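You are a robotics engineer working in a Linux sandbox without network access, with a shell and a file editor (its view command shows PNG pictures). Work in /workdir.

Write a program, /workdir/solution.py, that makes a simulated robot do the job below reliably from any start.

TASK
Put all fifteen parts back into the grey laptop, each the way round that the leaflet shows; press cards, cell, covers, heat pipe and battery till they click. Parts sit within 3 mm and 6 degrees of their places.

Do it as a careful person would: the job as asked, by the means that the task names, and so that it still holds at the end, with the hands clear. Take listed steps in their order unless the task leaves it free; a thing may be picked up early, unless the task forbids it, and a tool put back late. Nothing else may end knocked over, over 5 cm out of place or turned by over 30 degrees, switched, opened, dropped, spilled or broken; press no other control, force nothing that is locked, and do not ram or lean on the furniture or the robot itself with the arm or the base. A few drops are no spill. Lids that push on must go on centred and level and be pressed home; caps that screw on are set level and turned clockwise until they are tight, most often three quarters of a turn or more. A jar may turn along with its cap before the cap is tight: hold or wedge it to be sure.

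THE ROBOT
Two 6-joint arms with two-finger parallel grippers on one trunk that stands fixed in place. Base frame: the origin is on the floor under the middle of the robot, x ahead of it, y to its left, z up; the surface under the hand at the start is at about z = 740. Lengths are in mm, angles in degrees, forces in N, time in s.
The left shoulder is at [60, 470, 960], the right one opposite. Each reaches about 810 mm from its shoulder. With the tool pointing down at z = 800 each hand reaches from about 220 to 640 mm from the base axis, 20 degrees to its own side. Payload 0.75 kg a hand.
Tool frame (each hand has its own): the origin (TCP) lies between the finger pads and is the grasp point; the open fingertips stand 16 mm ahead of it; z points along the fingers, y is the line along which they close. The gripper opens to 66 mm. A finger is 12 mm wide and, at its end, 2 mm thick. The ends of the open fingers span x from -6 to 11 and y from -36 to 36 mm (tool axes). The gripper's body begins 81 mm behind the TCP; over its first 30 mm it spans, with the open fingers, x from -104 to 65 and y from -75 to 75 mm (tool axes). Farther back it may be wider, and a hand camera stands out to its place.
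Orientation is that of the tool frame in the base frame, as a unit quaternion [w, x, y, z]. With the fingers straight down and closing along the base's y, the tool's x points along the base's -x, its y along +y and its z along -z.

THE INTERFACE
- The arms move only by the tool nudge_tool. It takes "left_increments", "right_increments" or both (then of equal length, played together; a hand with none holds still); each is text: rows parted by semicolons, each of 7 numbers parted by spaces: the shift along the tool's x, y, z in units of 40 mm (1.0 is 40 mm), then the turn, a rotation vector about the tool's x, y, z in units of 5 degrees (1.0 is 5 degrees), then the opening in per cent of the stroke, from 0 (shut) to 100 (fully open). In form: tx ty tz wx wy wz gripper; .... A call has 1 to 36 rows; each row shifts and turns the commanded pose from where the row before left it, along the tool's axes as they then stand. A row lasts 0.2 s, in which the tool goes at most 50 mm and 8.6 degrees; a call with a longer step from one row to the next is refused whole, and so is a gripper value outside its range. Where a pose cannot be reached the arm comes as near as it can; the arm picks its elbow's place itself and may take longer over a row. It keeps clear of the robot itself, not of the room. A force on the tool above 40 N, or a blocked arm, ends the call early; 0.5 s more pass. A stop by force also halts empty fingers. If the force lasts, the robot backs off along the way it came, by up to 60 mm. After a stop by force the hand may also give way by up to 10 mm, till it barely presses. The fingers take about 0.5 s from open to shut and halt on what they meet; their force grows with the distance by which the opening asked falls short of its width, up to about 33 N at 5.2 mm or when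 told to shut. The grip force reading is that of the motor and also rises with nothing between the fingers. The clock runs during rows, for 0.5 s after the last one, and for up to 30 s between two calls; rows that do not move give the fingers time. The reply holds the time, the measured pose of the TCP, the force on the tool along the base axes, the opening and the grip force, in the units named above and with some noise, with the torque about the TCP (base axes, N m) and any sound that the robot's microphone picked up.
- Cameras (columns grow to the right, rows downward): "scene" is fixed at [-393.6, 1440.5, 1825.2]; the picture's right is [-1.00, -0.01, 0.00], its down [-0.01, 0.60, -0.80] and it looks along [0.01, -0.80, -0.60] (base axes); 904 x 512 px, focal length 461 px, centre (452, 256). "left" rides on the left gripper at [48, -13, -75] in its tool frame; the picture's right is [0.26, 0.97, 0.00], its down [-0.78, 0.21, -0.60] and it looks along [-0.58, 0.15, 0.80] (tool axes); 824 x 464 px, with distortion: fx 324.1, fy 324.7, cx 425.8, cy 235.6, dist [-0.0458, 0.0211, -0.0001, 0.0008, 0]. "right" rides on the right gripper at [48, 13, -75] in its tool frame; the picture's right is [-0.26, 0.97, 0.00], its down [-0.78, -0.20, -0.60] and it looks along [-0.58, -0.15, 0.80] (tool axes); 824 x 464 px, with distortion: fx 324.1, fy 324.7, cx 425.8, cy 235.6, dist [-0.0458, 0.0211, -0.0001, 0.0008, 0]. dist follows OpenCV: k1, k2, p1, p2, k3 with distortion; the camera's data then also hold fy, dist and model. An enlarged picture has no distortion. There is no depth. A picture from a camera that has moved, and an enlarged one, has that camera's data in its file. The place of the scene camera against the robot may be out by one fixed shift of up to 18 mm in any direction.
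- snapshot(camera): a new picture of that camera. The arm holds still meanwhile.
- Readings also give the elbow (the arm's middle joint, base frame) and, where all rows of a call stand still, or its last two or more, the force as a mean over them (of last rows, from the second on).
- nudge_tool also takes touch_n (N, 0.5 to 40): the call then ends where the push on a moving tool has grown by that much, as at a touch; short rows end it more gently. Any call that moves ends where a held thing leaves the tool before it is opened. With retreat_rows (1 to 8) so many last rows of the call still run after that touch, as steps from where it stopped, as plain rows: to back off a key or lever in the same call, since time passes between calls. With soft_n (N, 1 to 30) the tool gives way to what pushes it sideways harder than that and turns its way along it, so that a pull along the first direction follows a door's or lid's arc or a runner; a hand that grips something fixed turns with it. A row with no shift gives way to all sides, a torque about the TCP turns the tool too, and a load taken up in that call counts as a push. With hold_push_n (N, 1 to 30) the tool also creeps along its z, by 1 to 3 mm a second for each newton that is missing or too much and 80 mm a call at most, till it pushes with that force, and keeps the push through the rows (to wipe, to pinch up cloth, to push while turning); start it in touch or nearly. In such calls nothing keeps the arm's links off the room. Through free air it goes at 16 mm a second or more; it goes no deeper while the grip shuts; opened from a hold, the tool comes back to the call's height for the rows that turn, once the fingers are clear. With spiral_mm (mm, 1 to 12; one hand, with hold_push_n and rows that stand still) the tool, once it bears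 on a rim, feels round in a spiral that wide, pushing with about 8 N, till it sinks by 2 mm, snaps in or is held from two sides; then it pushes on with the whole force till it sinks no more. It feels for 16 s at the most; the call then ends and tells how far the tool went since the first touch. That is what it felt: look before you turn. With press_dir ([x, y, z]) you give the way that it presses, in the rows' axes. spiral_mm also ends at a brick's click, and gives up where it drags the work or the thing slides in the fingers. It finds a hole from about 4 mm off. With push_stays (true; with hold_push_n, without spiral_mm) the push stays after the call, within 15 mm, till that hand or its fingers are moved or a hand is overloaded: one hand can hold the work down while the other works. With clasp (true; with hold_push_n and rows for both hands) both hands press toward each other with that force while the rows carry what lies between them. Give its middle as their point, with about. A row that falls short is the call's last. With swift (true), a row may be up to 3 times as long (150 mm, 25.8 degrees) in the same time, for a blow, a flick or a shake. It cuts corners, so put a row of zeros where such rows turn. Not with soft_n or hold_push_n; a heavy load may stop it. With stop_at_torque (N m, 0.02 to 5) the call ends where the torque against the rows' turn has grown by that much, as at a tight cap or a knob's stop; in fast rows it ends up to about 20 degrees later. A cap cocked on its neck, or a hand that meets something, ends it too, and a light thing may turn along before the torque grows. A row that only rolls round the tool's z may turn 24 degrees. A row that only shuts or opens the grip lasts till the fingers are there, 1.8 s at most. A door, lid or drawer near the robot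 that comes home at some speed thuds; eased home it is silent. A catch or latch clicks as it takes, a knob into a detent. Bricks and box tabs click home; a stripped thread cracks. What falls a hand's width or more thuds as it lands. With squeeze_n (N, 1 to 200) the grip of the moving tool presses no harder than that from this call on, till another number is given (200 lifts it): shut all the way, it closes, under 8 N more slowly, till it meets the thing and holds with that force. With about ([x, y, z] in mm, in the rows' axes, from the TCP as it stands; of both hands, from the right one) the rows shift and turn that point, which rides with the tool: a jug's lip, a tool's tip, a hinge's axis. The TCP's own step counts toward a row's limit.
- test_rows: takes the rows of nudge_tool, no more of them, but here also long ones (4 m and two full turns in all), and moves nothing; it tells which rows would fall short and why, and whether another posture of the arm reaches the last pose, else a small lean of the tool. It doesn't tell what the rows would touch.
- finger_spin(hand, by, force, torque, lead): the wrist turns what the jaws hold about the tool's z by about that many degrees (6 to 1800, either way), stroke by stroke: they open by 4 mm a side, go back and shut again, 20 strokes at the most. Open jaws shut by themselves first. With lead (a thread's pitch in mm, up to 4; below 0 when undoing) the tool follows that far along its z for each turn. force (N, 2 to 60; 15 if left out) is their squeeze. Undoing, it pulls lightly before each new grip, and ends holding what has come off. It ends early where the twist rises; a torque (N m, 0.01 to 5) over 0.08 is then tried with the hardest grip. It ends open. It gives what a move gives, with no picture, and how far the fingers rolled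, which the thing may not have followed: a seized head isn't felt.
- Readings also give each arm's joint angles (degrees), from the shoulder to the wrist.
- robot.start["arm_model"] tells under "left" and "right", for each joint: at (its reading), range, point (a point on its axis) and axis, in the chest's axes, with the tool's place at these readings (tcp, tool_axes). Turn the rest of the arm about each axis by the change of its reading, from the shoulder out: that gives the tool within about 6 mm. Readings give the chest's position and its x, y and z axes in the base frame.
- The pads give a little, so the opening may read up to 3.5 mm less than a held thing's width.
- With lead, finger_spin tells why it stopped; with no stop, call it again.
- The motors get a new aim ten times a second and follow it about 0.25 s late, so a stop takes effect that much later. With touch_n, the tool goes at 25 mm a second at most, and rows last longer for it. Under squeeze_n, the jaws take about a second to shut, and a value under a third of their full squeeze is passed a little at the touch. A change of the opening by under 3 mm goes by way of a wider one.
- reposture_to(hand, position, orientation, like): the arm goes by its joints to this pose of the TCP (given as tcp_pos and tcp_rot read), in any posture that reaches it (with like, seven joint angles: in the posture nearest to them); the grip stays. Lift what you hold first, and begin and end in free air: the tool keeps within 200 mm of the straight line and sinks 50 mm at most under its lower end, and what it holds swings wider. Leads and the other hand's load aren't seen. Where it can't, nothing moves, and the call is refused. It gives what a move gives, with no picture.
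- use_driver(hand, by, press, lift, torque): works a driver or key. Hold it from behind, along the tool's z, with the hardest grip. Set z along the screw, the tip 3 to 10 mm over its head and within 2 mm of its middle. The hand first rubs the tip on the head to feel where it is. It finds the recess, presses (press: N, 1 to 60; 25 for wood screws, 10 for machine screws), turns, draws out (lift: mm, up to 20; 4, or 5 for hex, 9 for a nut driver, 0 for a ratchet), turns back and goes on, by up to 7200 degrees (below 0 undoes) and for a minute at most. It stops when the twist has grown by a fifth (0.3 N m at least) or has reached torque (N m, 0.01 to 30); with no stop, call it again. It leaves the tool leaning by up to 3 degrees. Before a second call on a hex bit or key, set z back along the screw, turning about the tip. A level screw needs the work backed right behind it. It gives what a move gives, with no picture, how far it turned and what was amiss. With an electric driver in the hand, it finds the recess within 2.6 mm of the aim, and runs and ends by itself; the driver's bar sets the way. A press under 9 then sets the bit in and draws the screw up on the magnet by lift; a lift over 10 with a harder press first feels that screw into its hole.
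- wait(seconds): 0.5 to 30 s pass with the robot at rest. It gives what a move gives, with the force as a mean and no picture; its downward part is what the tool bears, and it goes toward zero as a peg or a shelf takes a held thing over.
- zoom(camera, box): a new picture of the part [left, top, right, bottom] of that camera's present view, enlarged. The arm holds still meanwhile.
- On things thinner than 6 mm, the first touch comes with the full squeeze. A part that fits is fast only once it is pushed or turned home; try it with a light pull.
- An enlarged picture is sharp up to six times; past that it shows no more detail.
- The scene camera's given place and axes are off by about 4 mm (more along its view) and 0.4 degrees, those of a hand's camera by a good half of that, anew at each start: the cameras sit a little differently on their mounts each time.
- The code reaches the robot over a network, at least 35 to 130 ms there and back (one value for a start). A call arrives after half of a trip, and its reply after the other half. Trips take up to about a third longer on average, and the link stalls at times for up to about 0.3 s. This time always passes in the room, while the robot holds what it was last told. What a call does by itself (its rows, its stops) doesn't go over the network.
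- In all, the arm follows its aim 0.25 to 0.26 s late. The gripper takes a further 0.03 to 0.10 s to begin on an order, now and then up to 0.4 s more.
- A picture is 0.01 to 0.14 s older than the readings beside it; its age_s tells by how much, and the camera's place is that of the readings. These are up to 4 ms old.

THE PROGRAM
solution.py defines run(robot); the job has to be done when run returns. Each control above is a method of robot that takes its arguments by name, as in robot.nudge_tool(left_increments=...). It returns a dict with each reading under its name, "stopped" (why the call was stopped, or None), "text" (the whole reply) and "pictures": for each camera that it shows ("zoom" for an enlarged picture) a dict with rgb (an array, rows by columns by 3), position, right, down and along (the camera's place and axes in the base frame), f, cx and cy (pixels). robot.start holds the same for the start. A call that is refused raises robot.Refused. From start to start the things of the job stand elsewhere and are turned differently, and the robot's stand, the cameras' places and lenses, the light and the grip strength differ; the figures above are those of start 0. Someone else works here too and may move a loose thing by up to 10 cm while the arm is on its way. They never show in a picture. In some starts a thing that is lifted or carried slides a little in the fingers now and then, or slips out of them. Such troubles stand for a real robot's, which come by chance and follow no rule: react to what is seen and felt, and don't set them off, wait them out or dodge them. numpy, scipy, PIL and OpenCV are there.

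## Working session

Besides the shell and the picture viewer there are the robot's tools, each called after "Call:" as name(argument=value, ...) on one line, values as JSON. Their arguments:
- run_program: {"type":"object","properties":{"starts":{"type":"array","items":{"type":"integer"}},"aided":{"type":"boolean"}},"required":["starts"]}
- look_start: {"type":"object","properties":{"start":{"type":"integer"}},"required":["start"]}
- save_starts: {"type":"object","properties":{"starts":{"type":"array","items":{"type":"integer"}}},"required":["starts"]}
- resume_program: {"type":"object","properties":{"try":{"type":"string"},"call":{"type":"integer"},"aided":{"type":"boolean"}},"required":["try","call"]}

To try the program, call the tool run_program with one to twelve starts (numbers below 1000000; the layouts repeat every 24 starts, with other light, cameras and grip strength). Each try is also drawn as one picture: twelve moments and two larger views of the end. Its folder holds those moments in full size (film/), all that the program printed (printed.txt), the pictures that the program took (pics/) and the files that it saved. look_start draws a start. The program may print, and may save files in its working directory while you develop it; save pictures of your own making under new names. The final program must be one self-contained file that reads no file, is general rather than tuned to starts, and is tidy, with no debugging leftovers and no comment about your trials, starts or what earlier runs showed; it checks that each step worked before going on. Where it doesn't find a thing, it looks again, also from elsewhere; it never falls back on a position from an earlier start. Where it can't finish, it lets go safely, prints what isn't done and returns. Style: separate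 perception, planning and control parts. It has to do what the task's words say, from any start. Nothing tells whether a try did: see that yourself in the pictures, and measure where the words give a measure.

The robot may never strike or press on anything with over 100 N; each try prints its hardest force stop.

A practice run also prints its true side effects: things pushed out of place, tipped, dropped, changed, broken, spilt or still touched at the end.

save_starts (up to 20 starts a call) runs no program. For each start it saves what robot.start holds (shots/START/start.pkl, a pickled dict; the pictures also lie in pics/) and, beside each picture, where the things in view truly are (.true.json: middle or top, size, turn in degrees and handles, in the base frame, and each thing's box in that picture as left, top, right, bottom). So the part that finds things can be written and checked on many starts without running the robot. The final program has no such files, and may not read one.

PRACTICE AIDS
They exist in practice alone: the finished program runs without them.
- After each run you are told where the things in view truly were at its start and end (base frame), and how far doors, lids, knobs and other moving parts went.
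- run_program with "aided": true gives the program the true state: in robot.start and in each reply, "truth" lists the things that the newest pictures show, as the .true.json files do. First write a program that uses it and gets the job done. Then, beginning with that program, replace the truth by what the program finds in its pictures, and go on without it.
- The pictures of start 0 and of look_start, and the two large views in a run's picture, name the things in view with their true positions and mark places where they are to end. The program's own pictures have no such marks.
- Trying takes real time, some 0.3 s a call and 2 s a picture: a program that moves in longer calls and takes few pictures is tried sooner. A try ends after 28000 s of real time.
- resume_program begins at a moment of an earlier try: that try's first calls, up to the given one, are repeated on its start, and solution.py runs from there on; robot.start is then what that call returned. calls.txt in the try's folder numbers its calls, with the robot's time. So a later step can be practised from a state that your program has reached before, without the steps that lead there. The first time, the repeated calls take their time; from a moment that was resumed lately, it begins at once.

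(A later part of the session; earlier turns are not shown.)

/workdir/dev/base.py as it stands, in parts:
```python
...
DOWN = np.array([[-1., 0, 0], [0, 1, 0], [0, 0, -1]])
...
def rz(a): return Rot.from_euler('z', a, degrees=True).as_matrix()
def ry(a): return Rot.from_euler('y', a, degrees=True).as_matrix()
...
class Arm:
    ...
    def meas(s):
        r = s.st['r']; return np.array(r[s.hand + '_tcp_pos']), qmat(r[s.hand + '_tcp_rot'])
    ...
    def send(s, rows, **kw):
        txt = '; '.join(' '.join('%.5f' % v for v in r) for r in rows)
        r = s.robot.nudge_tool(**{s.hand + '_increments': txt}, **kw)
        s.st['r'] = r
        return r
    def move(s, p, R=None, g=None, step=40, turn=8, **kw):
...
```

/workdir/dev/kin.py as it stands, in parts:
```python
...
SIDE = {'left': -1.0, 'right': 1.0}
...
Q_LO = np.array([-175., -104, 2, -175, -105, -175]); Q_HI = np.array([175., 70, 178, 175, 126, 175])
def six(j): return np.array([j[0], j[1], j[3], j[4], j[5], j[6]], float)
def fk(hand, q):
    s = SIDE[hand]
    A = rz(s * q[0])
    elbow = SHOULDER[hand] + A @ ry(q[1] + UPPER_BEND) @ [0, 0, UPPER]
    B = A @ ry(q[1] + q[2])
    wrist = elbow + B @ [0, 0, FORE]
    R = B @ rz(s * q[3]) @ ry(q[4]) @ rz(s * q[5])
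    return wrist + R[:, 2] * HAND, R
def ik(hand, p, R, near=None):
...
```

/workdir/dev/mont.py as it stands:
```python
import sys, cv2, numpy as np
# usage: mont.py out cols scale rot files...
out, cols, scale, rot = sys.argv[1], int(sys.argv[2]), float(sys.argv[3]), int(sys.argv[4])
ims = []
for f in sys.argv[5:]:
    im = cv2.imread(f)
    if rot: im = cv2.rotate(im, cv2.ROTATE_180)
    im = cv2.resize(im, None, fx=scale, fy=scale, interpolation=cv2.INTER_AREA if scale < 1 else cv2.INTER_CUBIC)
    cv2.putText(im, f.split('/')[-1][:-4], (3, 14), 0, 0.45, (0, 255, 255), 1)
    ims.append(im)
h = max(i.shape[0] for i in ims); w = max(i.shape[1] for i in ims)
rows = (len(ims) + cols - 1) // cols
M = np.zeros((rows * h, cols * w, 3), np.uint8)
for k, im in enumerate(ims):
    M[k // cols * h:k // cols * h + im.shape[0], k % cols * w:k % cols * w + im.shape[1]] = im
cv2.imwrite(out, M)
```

```bash
cd /workdir && cat >> dev/kin.py <<'EOF'
def jmove(arm, q, g=None, step=40, turn=8, hold=0, quiet=False, **kw):
    g = arm.g if g is None else g
    q0 = ik(arm.hand, arm.p, arm.R); q = np.array(q, float)
    n = 1
    while True:
        P = [fk(arm.hand, q0 + (q - q0) * i / n) for i in range(n + 1)]; P[0] = (arm.p, arm.R)
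        if all(np.linalg.norm(b[0] - a[0]) <= step and Rot.from_matrix(a[1].T @ b[1]).magnitude() <= np.radians(turn) for a, b in zip(P, P[1:])): break
        n += 1
    rows = [list(a[1].T @ (b[0] - a[0]) / 40) + list(Rot.from_matrix(a[1].T @ b[1]).as_rotvec(degrees=True) / 5) + [g] for a, b in zip(P, P[1:])]
    rows += [[0] * 6 + [g]] * hold
    for i in range(0, len(rows), 36): r = arm.send(rows[i:i + 36], **kw)
    arm.p, arm.R = P[-1]; arm.g = g
    h = arm.hand; pm, Rm = arm.meas()
    qm = six(r[h + '_joint angles'])
    if not quiet: print(h, 'q', q.round(2), 'qm-q', (qm - q).round(2), 'p', pm, 'F', r[h + '_ft_force'], r[h + '_ft_torque'], r['stopped'], 't', r['time_s'])
    return r
def pose(yaw=0, tilt=0):
    "tool turned by yaw about the vertical (0: camera on the robot's side); tilt>0 swings the fingers away from the camera side"
    return rz(yaw) @ DOWN @ ry(-tilt)
def goto(arm, p, R, **kw):
    q = ik(arm.hand, np.array(p, float), R)
    assert q is not None and (q > Q_LO).all() and (q < Q_HI).all(), (p, q)
    return jmove(arm, q, **kw)
np.set_printoptions(suppress=True, precision=2, linewidth=220)
EOF
cat > dev/e3.py <<'EOF'
LOG = []
def snap(robot, h, box=None, tag=''):
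    r = robot.snapshot(camera=h) if box is None else robot.zoom(camera=h, box=box)
    pic = r['pictures'][h if box is None else 'zoom']
    LOG.append(dict(tag=tag, hand=h, pic=pic, r={k: v for k, v in r.items() if k != 'pictures'}))
    return pic
def look(arm, target, dist, yaw, tilt, ray=(-0.28, 0, 0.96), **kw):
    R = pose(yaw, tilt); cam = np.array([48, 13 * SIDE[arm.hand], -75.])
    p = np.array(target) - R @ (np.array(ray) * dist) - R @ cam
    return goto(arm, p, R, **kw)
def run(robot):
    st = {'r': robot.start}
    R = Arm(robot, 'right', st); L = Arm(robot, 'left', st)
    goto(R, [330, -350, 1000], pose(0, 0))
    print(robot.test_rows(left_increments='0 0 0 0 0 0 100')['text'])
    print(robot.test_rows(left_increments='-15 0 0 0 0 0 100')['text'])
    box = [230, 0, 620, 200]
    for tgt, d, yaw, tilt in [([448, 30, 750], 420, -200, -15), ([500, 130, 750], 250, -200, -15), ([390, 130, 750], 250, -200, -15), ([500, 30, 750], 250, -200, -22), ([390, 30, 750], 250, -200, -15),
                              ([500, 100, 750], 250, -90, 25), ([390, 100, 750], 250, -90, 25), ([480, 0, 750], 250, -45, 30), ([390, 30, 750], 250, 0, 20), ([480, 130, 750], 250, 0, 20)]:
        try: look(L, tgt, d, yaw, tilt)
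        except AssertionError as e: print('no', e); continue
        snap(robot, 'left'); p = snap(robot, 'left', box); print(p['rgb'].shape, p['f'])
    print([t for t in st['r']['truth'] if 'grey' in t['name']], [t for t in LOG[0]['r']['truth'] if 'grey' in t['name']])
    goto(L, [330, 400, 1000], pose(0, 0))
    for tgt, d, yaw, tilt in [([500, -80, 750], 250, 200, -20), ([390, -80, 750], 250, 200, -15), ([500, -60, 750], 250, 90, 25), ([390, -60, 750], 250, 90, 25), ([390, -80, 750], 250, 0, 20)]:
        try: look(R, tgt, d, yaw, tilt)
        except AssertionError as e: print('no', e); continue
        snap(robot, 'right'); p = snap(robot, 'right', box)
    pickle.dump(LOG, open('log.pkl', 'wb'))
EOF
cat dev/base.py dev/kin.py dev/e3.py > solution.py
```

```text
(no output)
```

Call:
run_program(starts=[0], aided=true)

```text
start 0: the program ran to its end; ended at 45 s after 46 calls; force stops 0; side effects: none; picture: runs/006_start0/film.png
truly, at the start (base frame, mm): laptop touchpad middle [382.0, 434.0, 754.0], turned -91.0 degrees; laptop speaker middle [297.0, 396.0, 750.0], turned 62.0 degrees; laptop speaker middle [657.0, -291.0, 745.0], turned -160.0 degrees; cooling fan middle [700.0, 305.0, 744.0], turned 60.0 degrees; cooling fan middle [536.0, -216.0, 749.0], turned -114.0 degrees; green memory module middle [373.0, -244.0, 754.0], turned -85.0 degrees; green memory module middle [378.0, -347.0, 754.0], turned -89.0 degrees; black drive card middle [462.0, 435.0, 754.0], turned -89.0 degrees; white wireless card middle [527.0, 296.0, 754.0], turned -91.0 degrees; clock cell middle [528.0, 361.0, 754.0], turned -91.0 degrees; red port board middle [533.0, -288.0, 756.0], turned -84.0 degrees; copper heat pipe middle [266.0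, -1.0, 754.0], turned -86.0 degrees; blue heat spreader middle [460.0, 322.0, 754.0], turned -93.0 degrees; perforated shield middle [268.0, -264.0, 749.0], turned 80.0 degrees; slim battery middle [306.0, 293.0, 749.0], turned 164.0 degrees; wide parts board middle [416.0, 378.0, 746.0], turned -91.0 degrees
truly, at the end (base frame, mm): laptop touchpad middle [382.0, 434.0, 754.0], turned -91.0 degrees; laptop speaker middle [297.0, 396.0, 750.0], turned 62.0 degrees; laptop speaker middle [657.0, -291.0, 745.0], turned -160.0 degrees; cooling fan middle [700.0, 305.0, 744.0], turned 60.0 degrees; cooling fan middle [536.0, -216.0, 749.0], turned -114.0 degrees; green memory module middle [373.0, -244.0, 754.0], turned -85.0 degrees; green memory module middle [378.0, -347.0, 754.0], turned -89.0 degrees; black drive card middle [462.0, 435.0, 754.0], turned -89.0 degrees; white wireless card middle [527.0, 296.0, 754.0], turned -91.0 degrees; clock cell middle [528.0, 361.0, 754.0], turned -91.0 degrees; red port board middle [533.0, -288.0, 756.0], turned -84.0 degrees; copper heat pipe middle [266.0, -1.0, 754.0], turned -86.0 degrees; blue heat spreader middle [460.0, 322.0, 754.0], turned -93.0 degrees; perforated shield middle [268.0, -264.0, 749.0], turned 80.0 degrees; slim battery middle [306.0, 293.0, 749.0], turned 164.0 degrees; pipe rest middle [272.0, -1.0, 747.0], turned -86.0 degrees
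7, -0.02] None t 12.1
(460, 824, 3) 668.3
left q [  58.99   31.59   73.1   -10.44   63.93 -137.35] qm-q [-0.09  2.61 -0.9  -0.96 -0.03  0.35] p [369.5  25.5 896.6] F [11.5, -19.0, -3.8] [-0.25, -0.26, -0.12] None t 13.7
(460, 824, 3) 668.3
left q [ 23.39  32.96  78.09  26.28  61.18 -77.88] qm-q [ 0.21  0.64 -0.59 -0.88  0.32  0.08] p [513.2 190.3 886.7] F [11.9, -5.2, 3.2] [0.15, 0.23, -0.21] None t 17.6
(460, 824, 3) 668.3
left q [ 29.73  16.19 106.05  29.27  48.64 -78.11] qm-q [-0.43  1.91 -0.65 -0.67  0.36  0.21] p [404.8 193.3 878.3] F [14.4, -7.7, -3.3] [0.15, 0.21, -0.13] None t 19.1
(460, 824, 3) 668.3
left q [47.99 23.14 98.5  -3.14 28.43  5.35] qm-q [-0.39 -0.54  0.5   0.04  0.67 -0.65] p [416.9  87.  882.2] F [-11.1, 12.1, 2.2] [0.28, 0.31, 0.03] None t 21.4
(460, 824, 3) 668.3
left q [ 66.63  26.7   85.99 -21.08  60.8   75.95] qm-q [-0.03 -0.3   0.81 -0.72 -0.2   0.35] p [313.5  46.8 896.7] F [-8.2, 18.0, -0.8] [-0.34, 0.02, -0.09] None t 23.7
(460, 824, 3) 668.3
left q [ 49.98  20.11  96.81 -19.53  51.57  60.65] qm-q [ 0.52  1.79 -0.31 -0.57  0.53  0.75] p [400.3 143.2 885.1] F [12.1, -15.0, -3.6] [0.22, 0.2, 0.18] None t 25.5
(460, 824, 3) 668.3
[{'name': 'grey laptop', 'centre': [448.0, 30.0, 750.0], 'size': [340.0, 241.0, 20.0], 'yaw': -90.0, 'tilt': 0, 'foot_top_z': [740.0, 760.0]}] [{'name': 'grey laptop', 'centre': [448.0, 30.0, 750.0], 'size': [340.0, 241.0, 20.0], 'yaw': -90.0, 'tilt': 0, 'foot_top_z': [740.0, 760.0]}]
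left q [ 14.53 -13.89 116.56  -0.    77.32  14.53] qm-q [ 0.37  1.39 -0.76 -0.2  -0.32  0.37] p [334.6 397.7 997.1] F [14.0, -5.1, 1.1] [-0.01, -0.36, 0.01] None t 28.2
right q [  47.35   32.02   73.88  -10.84   56.66 -148.07] qm-q [-0.25 -0.92  0.42  0.34  0.14  0.27] p [461.1 -82.9 918.5] F [-11.8, -13.1, 0.0] [-0.28, 0.38, -0.13] None t 34.1
right q [  55.75   23.49   86.62  -10.27   58.04 -139.71] qm-q [-0.25  1.21 -0.12 -0.13 -0.64 -0.29] p [367.9 -75.2 906. ] F [10.9, 14.8, -3.9] [0.33, -0.24, 0.08] None t 35.8
right q [ 27.51  36.34  72.08  25.15  61.87 -72.61] qm-q [ 0.09 -0.74  0.52  0.25 -0.17 -0.69] p [ 511.1 -149.3  895.3] F [-18.9, -9.0, -1.8] [0.02, -0.4, -0.08] None t 39.7
right q [ 34.52  19.6  100.66  27.74  48.43 -72.04] qm-q [-0.52  1.4  -0.56  0.56  0.37 -0.76] p [ 405.1 -151.1  882.3] F [13.8, 8.2, -3.6] [-0.18, 0.22, 0.15] None t 41.3
right q [ 63.92  18.9   98.72 -21.93  55.32  75.39] qm-q [-0.32  1.    0.68  0.23 -0.52 -0.49] p [312.4 -97.4 886.9] F [1.1, 1.0, -8.8] [0.44, -0.03, 0.12] None t 44.9
```

```bash
cd /workdir; head -8 runs/006_start0/printed.txt; ls runs/006_start0 ; cd runs/006_start0/pics; python3 /workdir/dev/mont.py /tmp/m.png 3 0.65 0 $(ls *left.png *right.png | tail -n +3)
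```

```text
right q [ 23.96 -10.78 113.51   0.    77.27  23.96] qm-q [-0.66  0.58 -0.31  0.8   0.33 -1.26] p [ 330.7 -350.7  998.5] F [11.7, 5.3, 3.3] [-0.23, 0.33, 0.0] None t 2.7
every row is in reach
left hand would fall short: row 1 (row 1: the arm is stretched; short by 401.0 mm and 0.0 degrees; no clear posture reaches the last pose from here)
no (array([ 426.91,   23.84, 1085.03]), None)
left q [  41.73   30.18   75.5    -6.32   60.49 -155.82] qm-q [-0.03 -0.28  0.3  -0.48  0.51  0.72] p [473.7 128.8 915.9] F [-13.9, 14.1, -0.5] [0.11, 0.23, 0.08] None t 8.8
(460, 824, 3) 668.3
left q [  51.87   16.39   97.77   -9.8    53.42 -143.13] qm-q [-0.07  2.81 -1.97 -0.5   1.08  0.33] p [369.7 123.1 902.8] F [11.3, -15.3, -1.1] [0.18, 0.25, 0.07] None t 10.3
(460, 824, 3) 668.3
calls.txt
film
film.png
log.pkl
pics
printed.txt
solution.py
```

View /tmp/m.png

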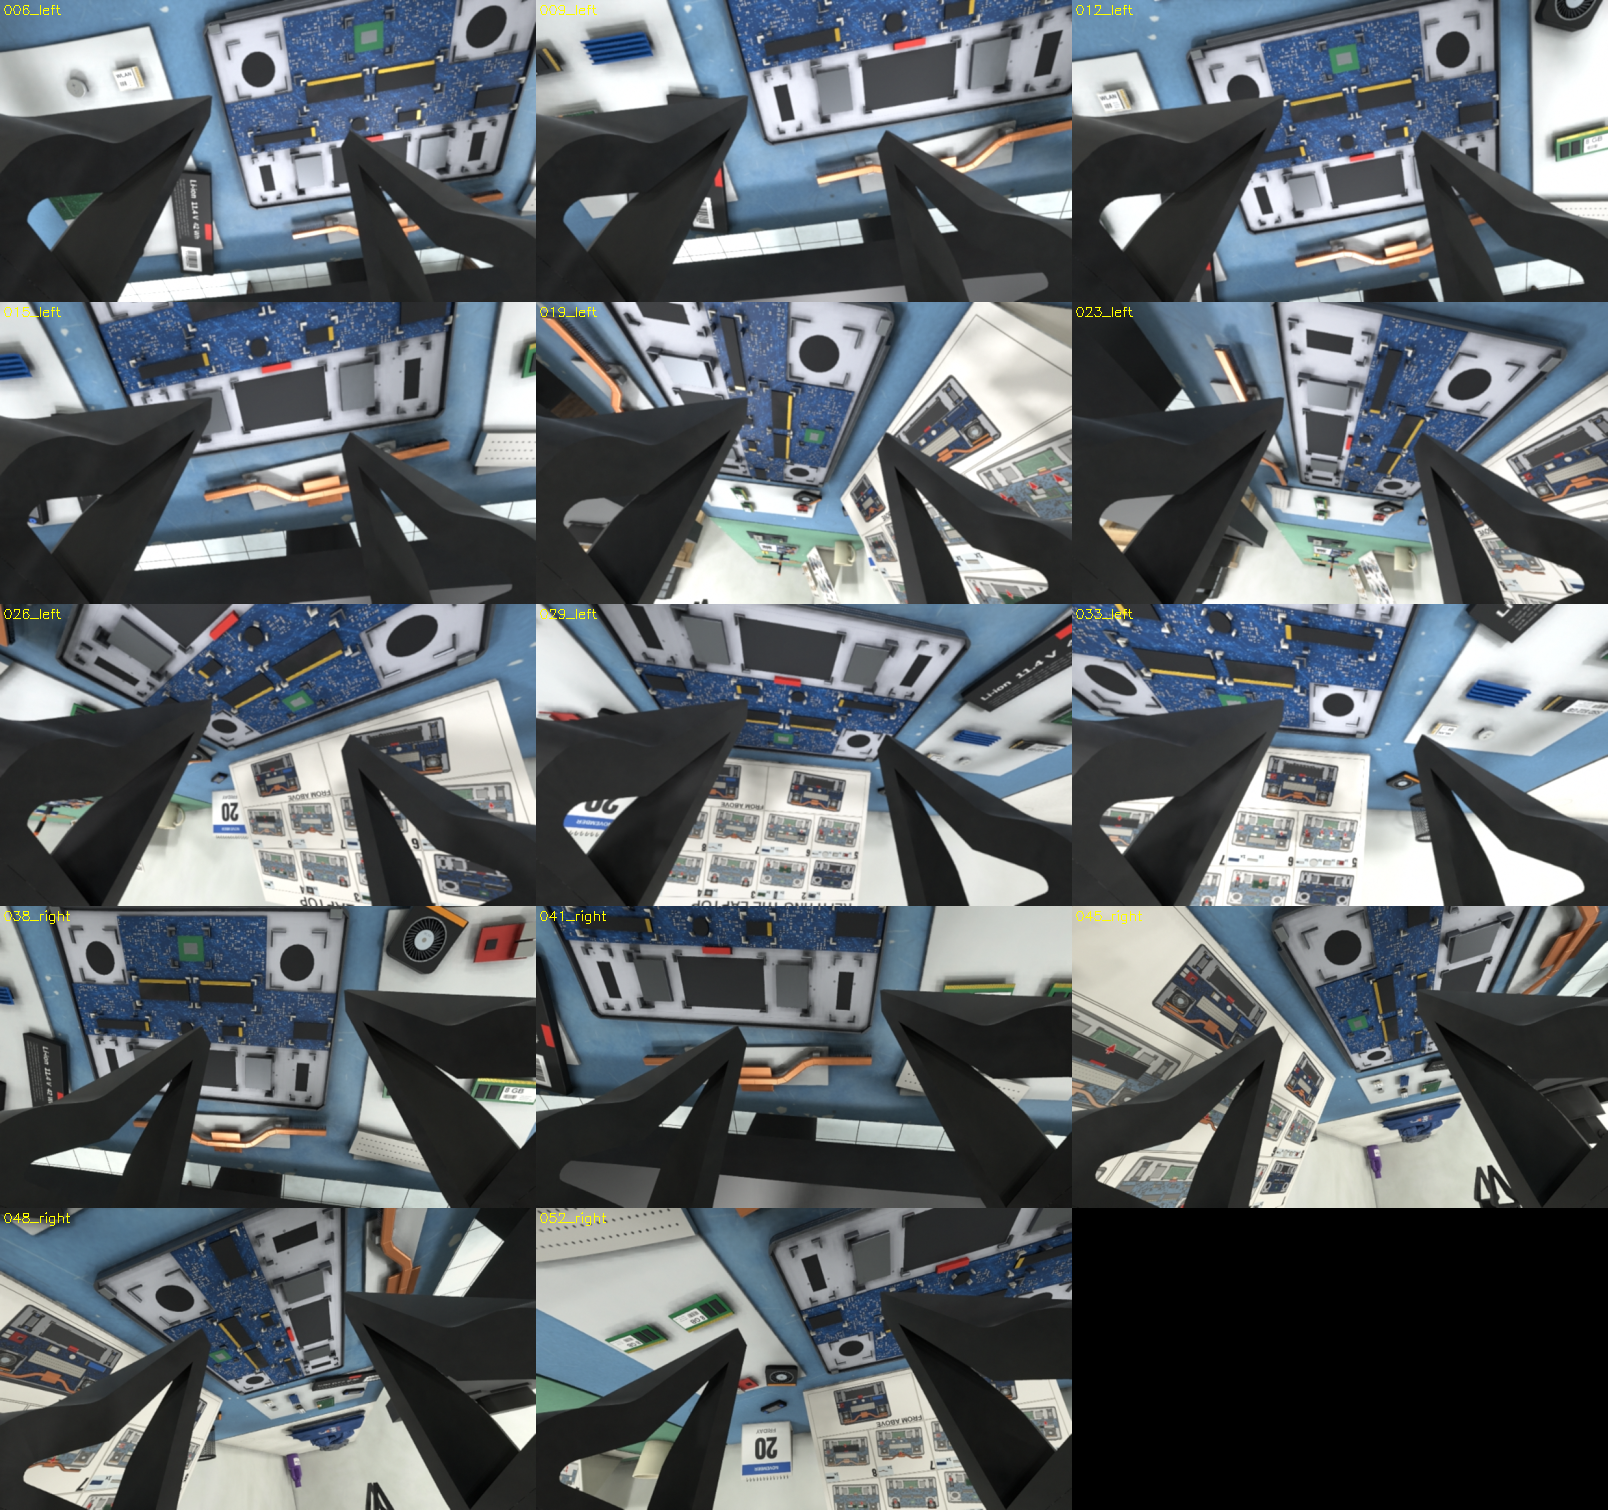

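```bash
cd /workdir && cat > dev/vis.py <<'EOF'
import numpy as np, cv2, pickle, json, sys
from scipy.spatial.transform import Rotation as Rot
np.set_printoptions(suppress=True, precision=2, linewidth=220)
class Cam:
    def __init__(s, pic):
        s.rgb = pic['rgb']; s.C = np.array(pic['position'], float)
        s.R = Rot.from_matrix(np.array([pic['right'], pic['down'], pic['along']]).T).as_matrix()
        s.C0, s.R0 = s.C.copy(), s.R.copy()
        s.K = np.array([[pic['f'], 0, pic['cx']], [0, pic.get('fy', pic['f']), pic['cy']], [0, 0, 1.]])
        s.D = np.array(pic.get('dist', np.zeros(5)), float)
    def proj(s, P, R=None, C=None):
        R = s.R if R is None else R; C = s.C if C is None else C
        Q = (np.asarray(P, float) - C) @ R
        z = np.maximum(Q[..., 2], 1e-3); x, y = Q[..., 0] / z, Q[..., 1] / z
        r2 = np.minimum(x * x + y * y, 4); k1, k2, p1, p2, _ = s.D; k = 1 + k1 * r2 + k2 * r2 * r2
        xd = x * k + 2 * p1 * x * y + p2 * (r2 + 2 * x * x); yd = y * k + p1 * (r2 + 2 * y * y) + 2 * p2 * x * y
        return np.stack([s.K[0, 0] * xd + s.K[0, 2] - OFF, s.K[1, 1] * yd + s.K[1, 2] - OFF], -1)
    def ray(s, uv):
        n = cv2.undistortPoints((np.asarray(uv, float) + OFF).reshape(-1, 1, 2), s.K, s.D).reshape(-1, 2)
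        return np.c_[n, np.ones(len(n))] @ s.R.T
    def plane(s, uv, z):
        d = s.ray(uv); return s.C + d * ((z - s.C[2]) / d[:, 2])[:, None]
    def ortho(s, x0, x1, y0, y1, z, res, interp=cv2.INTER_CUBIC):
        X, Y = np.meshgrid(np.arange(x1, x0, -res), np.arange(y1, y0, -res), indexing='ij')
        uv = s.proj(np.stack([X, Y, np.full_like(X, z)], -1)).astype('f4')
        return cv2.remap(s.rgb, uv[..., 0], uv[..., 1], interp)
OFF = 0.5
def save(f, im): cv2.imwrite(f, np.ascontiguousarray(im[..., ::-1]) if im.ndim == 3 else im)
EOF
cat > dev/ba.py <<'EOF'
exec(open('dev/vis.py').read())
from scipy.optimize import least_squares
from scipy.sparse import lil_matrix
L = pickle.load(open('runs/006_start0/log.pkl', 'rb'))
cams = [Cam(l['pic']) for l in L]
X0, X1, Y0, Y1, Z, RES = 290, 610, -190, 250, 746, 0.35
sift = cv2.SIFT_create(6000, contrastThreshold=0.02)
F = []
for c in cams:
    o = c.ortho(X0, X1, Y0, Y1, Z, RES); g = cv2.cvtColor(o, cv2.COLOR_RGB2GRAY)
    kp, de = sift.detectAndCompute(g, cv2.erode((g > 0).astype('u1'), np.ones((15, 15))))
    pt = np.array([k.pt for k in kp]); W = np.c_[X1 - pt[:, 1] * RES, Y1 - pt[:, 0] * RES, np.full(len(pt), Z)]
    F.append((W, c.proj(W), de))
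par = {}
def find(a):
    while par.setdefault(a, a) != a: a = par[a]
    return a
bf = cv2.BFMatcher()
for i in range(len(cams)):
    for j in range(i + 1, len(cams)):
        m = [a for a, b in bf.knnMatch(F[i][2], F[j][2], k=2) if a.distance < 0.7 * b.distance and np.linalg.norm(F[i][0][a.queryIdx] - F[j][0][a.trainIdx]) < 50]
        if len(m) < 25: continue
        A = np.array([F[i][0][a.queryIdx, :2] for a in m]); B = np.array([F[j][0][a.trainIdx, :2] for a in m])
        H, inl = cv2.findHomography(A, B, cv2.RANSAC, 0.6)
        if inl.sum() < 20: continue
        for a, k in zip(m, inl.ravel()):
            if k: par[find((i, a.queryIdx))] = find((j, a.trainIdx))
tr = {}
for a in list(par): tr.setdefault(find(a), []).append(a)
tr = [t for t in tr.values() if len(t) >= 4 and len({a[0] for a in t}) == len(t)]
rng = np.random.default_rng(0); tr = sorted(tr, key=lambda t: -len(t) - rng.random())[:1500]
ci = np.array([a[0] for t in tr for a in t]); pi = np.array([k for k, t in enumerate(tr) for a in t]); uv = np.array([F[a[0]][1][a[1]] for t in tr for a in t])
print(len(tr), np.bincount(ci))
P = np.array([np.mean([F[a[0]][0][a[1]] for a in t], 0) for t in tr])
nc = len(cams) // 2
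def poses(x):
    return [(Rot.from_rotvec(x[6 * (k // 2):6 * (k // 2) + 3] / 300).as_matrix() @ c.R0, c.C0 + x[6 * (k // 2) + 3:6 * (k // 2) + 6]) for k, c in enumerate(cams)]
def res(x):
    Q = np.c_[x[6 * nc:].reshape(-1, 2), np.full(len(P), Z)]; out = np.zeros_like(uv)
    for k, (R, C) in enumerate(poses(x)):
        m = ci == k; out[m] = cams[k].proj(Q[pi[m]], R, C) - uv[m]
    return np.r_[out.ravel(), x[:6 * nc] * 0.01]
x = np.r_[np.zeros(6 * nc), P[:, :2].ravel()]
S = lil_matrix((2 * len(uv) + 6 * nc, len(x)), dtype=int)
for n in range(len(uv)):
    S[2 * n:2 * n + 2, 6 * (ci[n] // 2):6 * (ci[n] // 2) + 6] = 1; S[2 * n:2 * n + 2, 6 * nc + 2 * pi[n]:6 * nc + 2 * pi[n] + 2] = 1
for n in range(6 * nc): S[2 * len(uv) + n, n] = 1
from scipy.optimize._numdiff import approx_derivative, group_columns
import scipy.sparse as sp, scipy.sparse.linalg as spl
S = S.tocsr(); G = group_columns(S)
for it in range(25):
    r = res(x); J = approx_derivative(res, x, sparsity=(S, G), method='2-point', abs_step=1e-4)
    w = 1 / (1 + (r / max(0.5, 20 * 0.6 ** it)) ** 2); w[-6 * nc:] = 1
    JW = J.T @ sp.diags(w); x = x - spl.spsolve((JW @ J + 1e-6 * sp.eye(len(x))).tocsc(), JW @ r)
r = res(x)[:-6 * nc].reshape(-1, 2)
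for k, (R, C) in enumerate(poses(x)):
    cams[k].R, cams[k].C = R, C
    print(k, L[k]['hand'], (ci == k).sum(), 'mean', np.median(r[ci == k], 0), 'mad', np.median(abs(r[ci == k])).round(2), np.degrees(x[6 * (k // 2):6 * (k // 2) + 3] / 300), C - cams[k].C0)
pickle.dump([(c.R, c.C) for c in cams], open('dev/ba0.pkl', 'wb'))
EOF
time python3 dev/ba.py
```

```text
1400 [352 569 238 319 326 575 330 480  89 233 120 311 216 482  37 316 276 448 337 416 179 170 117 229  98 186  55 120]
0 left 352 mean [-0.07 -0.01] mad 0.17 [ 4.05 -0.57 -8.4 ] [-19.43 -30.36 -64.58]
1 left 569 mean [0.02 0.01] mad 0.19 [ 4.05 -0.57 -8.4 ] [-19.43 -30.36 -64.58]
2 left 238 mean [ 0.02 -0.16] mad 0.17 [ 3.8  -0.42 -8.77] [  6.89 -23.42 -60.8 ]
3 left 319 mean [-0.01  0.04] mad 0.12 [ 3.8  -0.42 -8.77] [  6.89 -23.42 -60.8 ]
4 left 326 mean [-0.02  0.2 ] mad 0.18 [ 4.31 -1.26 -7.88] [-16.26  -8.1  -62.94]
5 left 575 mean [-0.01 -0.04] mad 0.14 [ 4.31 -1.26 -7.88] [-16.26  -8.1  -62.94]
6 left 330 mean [-0.03 -0.14] mad 0.17 [ 3.68 -0.97 -8.31] [  1.95  -0.52 -58.69]
7 left 480 mean [0.   0.04] mad 0.16 [ 3.68 -0.97 -8.31] [  1.95  -0.52 -58.69]
8 left 89 mean [ 0.03 -0.11] mad 0.25 [ 2.64 -0.56 -9.44] [-13.09 -57.09 -51.2 ]
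9 left 233 mean [-0.01  0.  ] mad 0.27 [ 2.64 -0.56 -9.44] [-13.09 -57.09 -51.2 ]
10 left 120 mean [-0.06  0.08] mad 0.21 [ 2.12 -0.7  -9.93] [ 12.08 -52.08 -49.14]
11 left 311 mean [ 0.   -0.01] mad 0.24 [ 2.12 -0.7  -9.93] [ 12.08 -52.08 -49.14]
12 left 216 mean [-0.06 -0.21] mad 0.2 [ 4.08 -1.68 -8.93] [ 14.56 -18.29 -48.63]
13 left 482 mean [0.01 0.11] mad 0.22 [ 4.08 -1.68 -8.93] [ 14.56 -18.29 -48.63]
14 left 37 mean [-0.06  0.04] mad 0.28 [ 3.74 -1.36 -8.19] [ 37.01  10.95 -52.78]
15 left 316 mean [-0.    0.02] mad 0.25 [ 3.74 -1.36 -8.19] [ 37.01  10.95 -52.78]
16 left 276 mean [0.06 0.04] mad 0.15 [ 4.09 -0.66 -8.53] [ 19.51 -15.62 -51.51]
17 left 448 mean [-0.03  0.03] mad 0.18 [ 4.09 -0.66 -8.53] [ 19.51 -15.62 -51.51]
18 right 337 mean [-0.03  0.04] mad 0.14 [ 0.65  2.11 -6.34] [-26.34  19.75 -66.19]
19 right 416 mean [0.03 0.  ] mad 0.19 [ 0.65  2.11 -6.34] [-26.34  19.75 -66.19]
20 right 179 mean [-0.04 -0.06] mad 0.15 [ 0.3   2.65 -6.5 ] [ -3.56  20.63 -61.73]
21 right 170 mean [0.03 0.03] mad 0.14 [ 0.3   2.65 -6.5 ] [ -3.56  20.63 -61.73]
22 right 117 mean [-0.38  0.08] mad 0.28 [ 0.8   2.93 -5.2 ] [-37.14  57.69 -48.72]
23 right 229 mean [ 0.06 -0.07] mad 0.22 [ 0.8   2.93 -5.2 ] [-37.14  57.69 -48.72]
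24 right 98 mean [-0.04  0.04] mad 0.2 [ 0.79  3.03 -5.43] [-12.41  63.26 -45.23]
25 right 186 mean [ 0.   -0.02] mad 0.23 [ 0.79  3.03 -5.43] [-12.41  63.26 -45.23]
26 right 55 mean [-0.14 -0.01] mad 0.2 [ 0.55  1.42 -6.8 ] [ 36.29  33.19 -46.68]
27 right 120 mean [0.02 0.03] mad 0.26 [ 0.55  1.42 -6.8 ] [ 36.29  33.19 -46.68]
real	0m49.397s
user	1m21.542s
sys	0m2.721s
```

```bash
cd /workdir && cat > /tmp/t.py <<'EOF'
exec(open('dev/vis.py').read())
L = pickle.load(open('runs/006_start0/log.pkl', 'rb'))
cams = [Cam(l['pic']) for l in L]
for c, (R, C) in zip(cams, pickle.load(open('dev/ba0.pkl', 'rb'))): c.R, c.C = R, C
# rough gauge: similarity in the plane that brings the camera centres to their readings
A = np.array([c.C for c in cams]) - [0,0,746]; B = np.array([c.C0 for c in cams]) - [0,0,746]
from scipy.optimize import least_squares
f = lambda x: (x[0] * A @ Rot.from_euler('z', x[1], degrees=True).as_matrix().T + [x[2], x[3], 0] - B).ravel()
x = least_squares(f, [1, 0, 0, 0]).x; print(x)
Q = Rot.from_euler('z', x[1], degrees=True).as_matrix()
for c in cams: c.C = x[0] * Q @ (c.C - [0,0,746]) + [x[2], x[3], 746]; c.R = Q @ c.R
pickle.dump([(c.R, c.C) for c in cams], open('dev/ba1.pkl', 'wb'))
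O = np.array([c.ortho(300, 600, -170, 230, 746, 0.25) for c in cams[1::2]]).astype(float)
O[O.sum(-1) == 0] = np.nan
save('/tmp/o.png', np.nan_to_num(np.nanmedian(O, 0) * 1.3).clip(0,255).astype('u1'))
EOF
python3 /tmp/t.py 2>/dev/null
```

```text
[   1.32    3.77 -126.05  -44.84]
```

View /tmp/o.png

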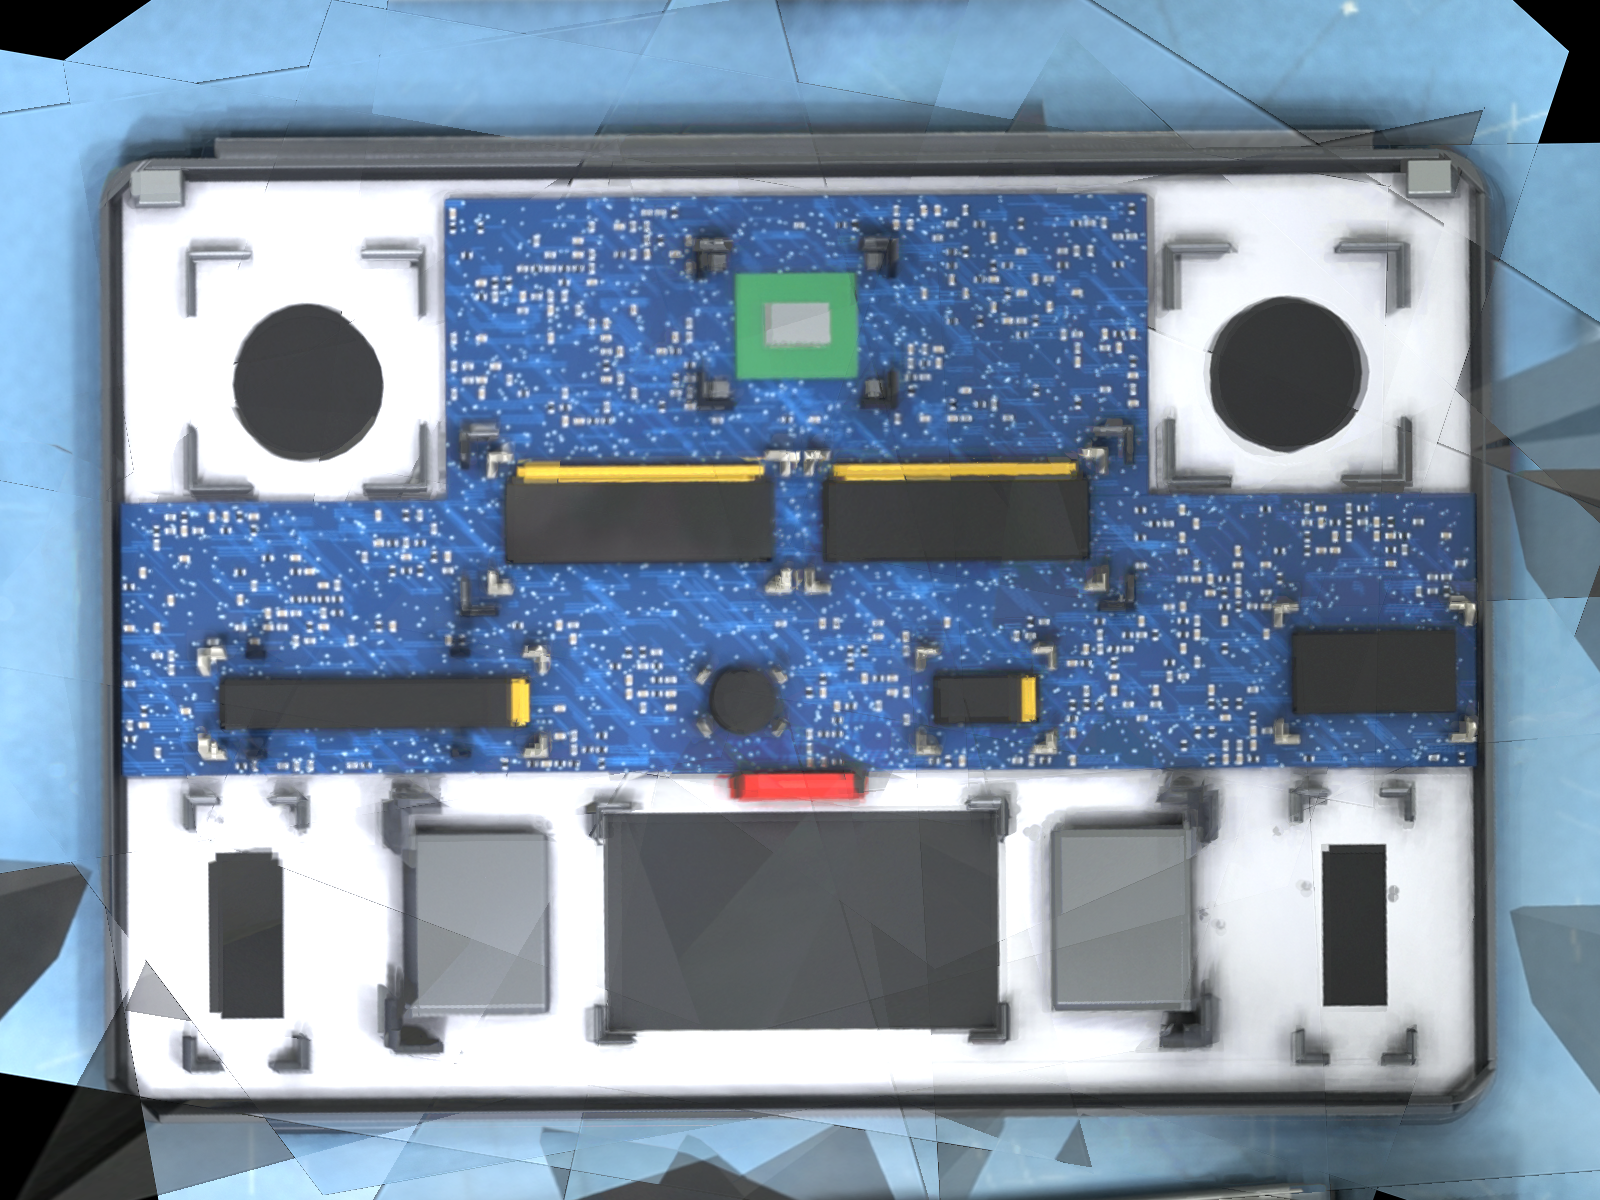

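```bash
cd /workdir && cat > dev/e4.py <<'EOF'
LOG = []
def run(robot):
    st = {'r': robot.start}
    R = Arm(robot, 'right', st); L = Arm(robot, 'left', st)
    goto(R, [330, -350, 1000], pose(0, 0))
    for P, Rm in (([450, 250, 840], pose(0, 0)), ([500, 70, 840], pose(-90, 18))):
        goto(L, P, Rm, hold=3)
        q = ik('left', L.p, L.R)
        for j in range(6):
            for d in [0.4] * 6 + [-0.4] * 9 + [0.4] * 3:
                q[j] += d
                r = jmove(L, q, quiet=True, hold=1)
                LOG.append((j, q.copy(), {k: v for k, v in r.items() if k not in ('pictures', 'truth', 'text')}))
    pickle.dump(LOG, open('log.pkl', 'wb'))
    goto(L, [420, 230, 840], pose(0, 0), g=0)
    goto(L, [420, 230, 800], pose(0, 0), step=10)
    robot.snapshot(camera='left')
    r = L.move([420, 230, 740], step=5, touch_n=5); print(r['text'])
    r = robot.wait(seconds=0.5); print(r['text'])
    robot.snapshot(camera='left')
    r = robot.nudge_tool(left_increments='0 0 -0.25 0 0 0 0; 0 0 -0.25 0 0 0 0'); print(r['text'])
    robot.snapshot(camera='left')
    r = robot.nudge_tool(left_increments=';'.join(['0 -0.1 0 0 0 0 0'] * 20), touch_n=25); print(r['text'])
    robot.snapshot(camera='left')
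    r = robot.nudge_tool(left_increments='0 0.5 0 0 0 0 0; 0 0 -1 0 0 0 0; 0 0 -1 0 0 0 0;0 0 -1 0 0 0 0;0 0 -1 0 0 0 0'); print(r['text'])
    r = robot.snapshot(camera='scene'); print([t for t in r['truth'] if 'grey' in t['name']])
EOF
cat dev/base.py dev/kin.py dev/e4.py > solution.py
```

```text
(no output)
```

Call:
run_program(starts=[0], aided=true)

```text
start 0: the program ran to its end; ended at 250 s after 231 calls; force stops 0; side effects: none; picture: runs/007_start0/film.png
truly, at the start (base frame, mm): laptop touchpad middle [382.0, 434.0, 754.0], turned -91.0 degrees; laptop speaker middle [297.0, 396.0, 750.0], turned 62.0 degrees; laptop speaker middle [657.0, -291.0, 745.0], turned -160.0 degrees; cooling fan middle [700.0, 305.0, 744.0], turned 60.0 degrees; cooling fan middle [536.0, -216.0, 749.0], turned -114.0 degrees; green memory module middle [373.0, -244.0, 754.0], turned -85.0 degrees; green memory module middle [378.0, -347.0, 754.0], turned -89.0 degrees; black drive card middle [462.0, 435.0, 754.0], turned -89.0 degrees; white wireless card middle [527.0, 296.0, 754.0], turned -91.0 degrees; clock cell middle [528.0, 361.0, 754.0], turned -91.0 degrees; red port board middle [533.0, -288.0, 756.0], turned -84.0 degrees; copper heat pipe middle [266.0, -1.0, 754.0], turned -86.0 degrees; blue heat spreader middle [460.0, 322.0, 754.0], turned -93.0 degrees; perforated shield middle [268.0, -264.0, 749.0], turned 80.0 degrees; slim battery middle [306.0, 293.0, 749.0], turned 164.0 degrees; wide parts board middle [416.0, 378.0, 746.0], turned -91.0 degrees
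truly, at the end (base frame, mm): laptop touchpad middle [382.0, 434.0, 754.0], turned -91.0 degrees; laptop speaker middle [297.0, 396.0, 750.0], turned 62.0 degrees; laptop speaker middle [657.0, -291.0, 745.0], turned -160.0 degrees; cooling fan middle [700.0, 305.0, 744.0], turned 60.0 degrees; cooling fan middle [536.0, -216.0, 749.0], turned -114.0 degrees; green memory module middle [373.0, -244.0, 754.0], turned -85.0 degrees; green memory module middle [378.0, -347.0, 754.0], turned -89.0 degrees; black drive card middle [462.0, 435.0, 754.0], turned -89.0 degrees; white wireless card middle [527.0, 296.0, 754.0], turned -91.0 degrees; clock cell middle [528.0, 361.0, 754.0], turned -91.0 degrees; red port board middle [533.0, -288.0, 756.0], turned -84.0 degrees; copper heat pipe middle [266.0, -1.0, 754.0], turned -86.0 degrees; blue heat spreader middle [460.0, 322.0, 754.0], turned -93.0 degrees; perforated shield middle [268.0, -264.0, 749.0], turned 80.0 degrees; slim battery middle [306.0, 293.0, 749.0], turned 164.0 degrees; grey laptop middle [448.0, 30.0, 750.0], turned -90.0 degrees
 [-0.1, -0.0, 960.1]
chest axes: [[1.0, 0.0, 0.0], [0.0, 1.0, 0.0], [0.0, 0.0, 1.0]]
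time_s: 242.8
left_tcp_pos: [419.6, 232.9, 764.0]
left_tcp_rot: [-0.009, 0.0, 1.0, 0.01]
left_ft_force: [10.3, -6.2, -9.3]
left_ft_torque: [-0.28, -0.26, 0.05]
left_finger_gap: 0.0
left_grip_force: 25.8
left_joint angles: [33.6, 34.8, 0.0, 99.3, -0.5, 47.4, 33.8]
left_elbow: [242.9, 346.5, 1169.8]
right_tcp_pos: [328.2, -353.0, 1001.1]
right_tcp_rot: [0.0, -0.002, 1.0, 0.008]
right_ft_force: [0.0, -0.9, 0.0]
right_ft_torque: [-0.05, -0.02, -0.01]
right_finger_gap: 66.0
right_grip_force: 0.0
right_joint angles: [23.0, -11.5, 0.0, 114.0, 0.9, 77.2, 22.5]
right_elbow: [56.6, -471.1, 1266.2]
left joints allow a turn about the tool's z of: [210.0, -140.0]
chest position: [-0.1, -0.0, 960.1]
chest axes: [[1.0, 0.0, 0.0], [0.0, 1.0, 0.0], [0.0, 0.0, 1.0]]
time_s: 247.6
left_tcp_pos: [422.5, 152.7, 779.2]
left_tcp_rot: [0.003, 0.0, 1.0, 0.004]
left_ft_force: [-13.3, 14.3, 2.8]
left_ft_torque: [-0.27, -0.21, -0.01]
left_finger_gap: 0.0
left_grip_force: 25.9
left_joint angles: [41.4, 39.7, 0.0, 85.8, -0.6, 54.5, 41.6]
left_elbow: [240.3, 318.8, 1152.5]
right_tcp_pos: [328.2, -353.0, 1001.1]
right_tcp_rot: [0.0, -0.002, 1.0, 0.008]
right_ft_force: [0.3, 0.1, 0.0]
right_ft_torque: [0.02, -0.01, 0.0]
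right_finger_gap: 66.0
right_grip_force: 0.0
right_joint angles: [23.0, -11.5, 0.0, 114.0, 0.9, 77.2, 22.5]
right_elbow: [56.6, -471.1, 1266.2]
left joints allow a turn about the tool's z of: [210.0, -130.0]
chest position: [-0.1, -0.0, 960.1]
chest axes: [[1.0, 0.0, 0.0], [0.0, 1.0, 0.0], [0.0, 0.0, 1.0]]
time_s: 249.3
left_tcp_pos: [418.7, 171.6, 916.8]
left_tcp_rot: [-0.012, 0.0, 1.0, 0.016]
left_ft_force: [-1.3, 0.3, -7.7]
left_ft_torque: [-0.24, -0.18, 0.0]
left_finger_gap: 0.0
left_grip_force: 25.9
left_joint angles: [39.9, 26.5, 0.0, 80.1, -0.5, 75.7, 40.0]
left_elbow: [204.2, 350.6, 1202.6]
right_tcp_pos: [328.2, -353.0, 1001.1]
right_tcp_rot: [0.0, -0.002, 1.0, 0.008]
right_ft_force: [0.1, -0.6, -0.5]
right_ft_torque: [0.03, -0.02, 0.01]
right_finger_gap: 66.0
right_grip_force: 0.0
right_joint angles: [23.0, -11.5, 0.0, 114.0, 0.9, 77.2, 22.5]
right_elbow: [56.6, -471.1, 1266.2]
left joints allow a turn about the tool's z of: [210.0, -130.0]
chest position: [-0.1, -0.0, 960.1]
chest axes: [[1.0, 0.0, 0.0], [0.0, 1.0, 0.0], [0.0, 0.0, 1.0]]
[{'name': 'grey laptop', 'centre': [448.0, 30.0, 750.0], 'size': [340.0, 241.0, 20.0], 'yaw': -90.0, 'tilt': 0, 'foot_top_z': [740.0, 760.0]}]
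```

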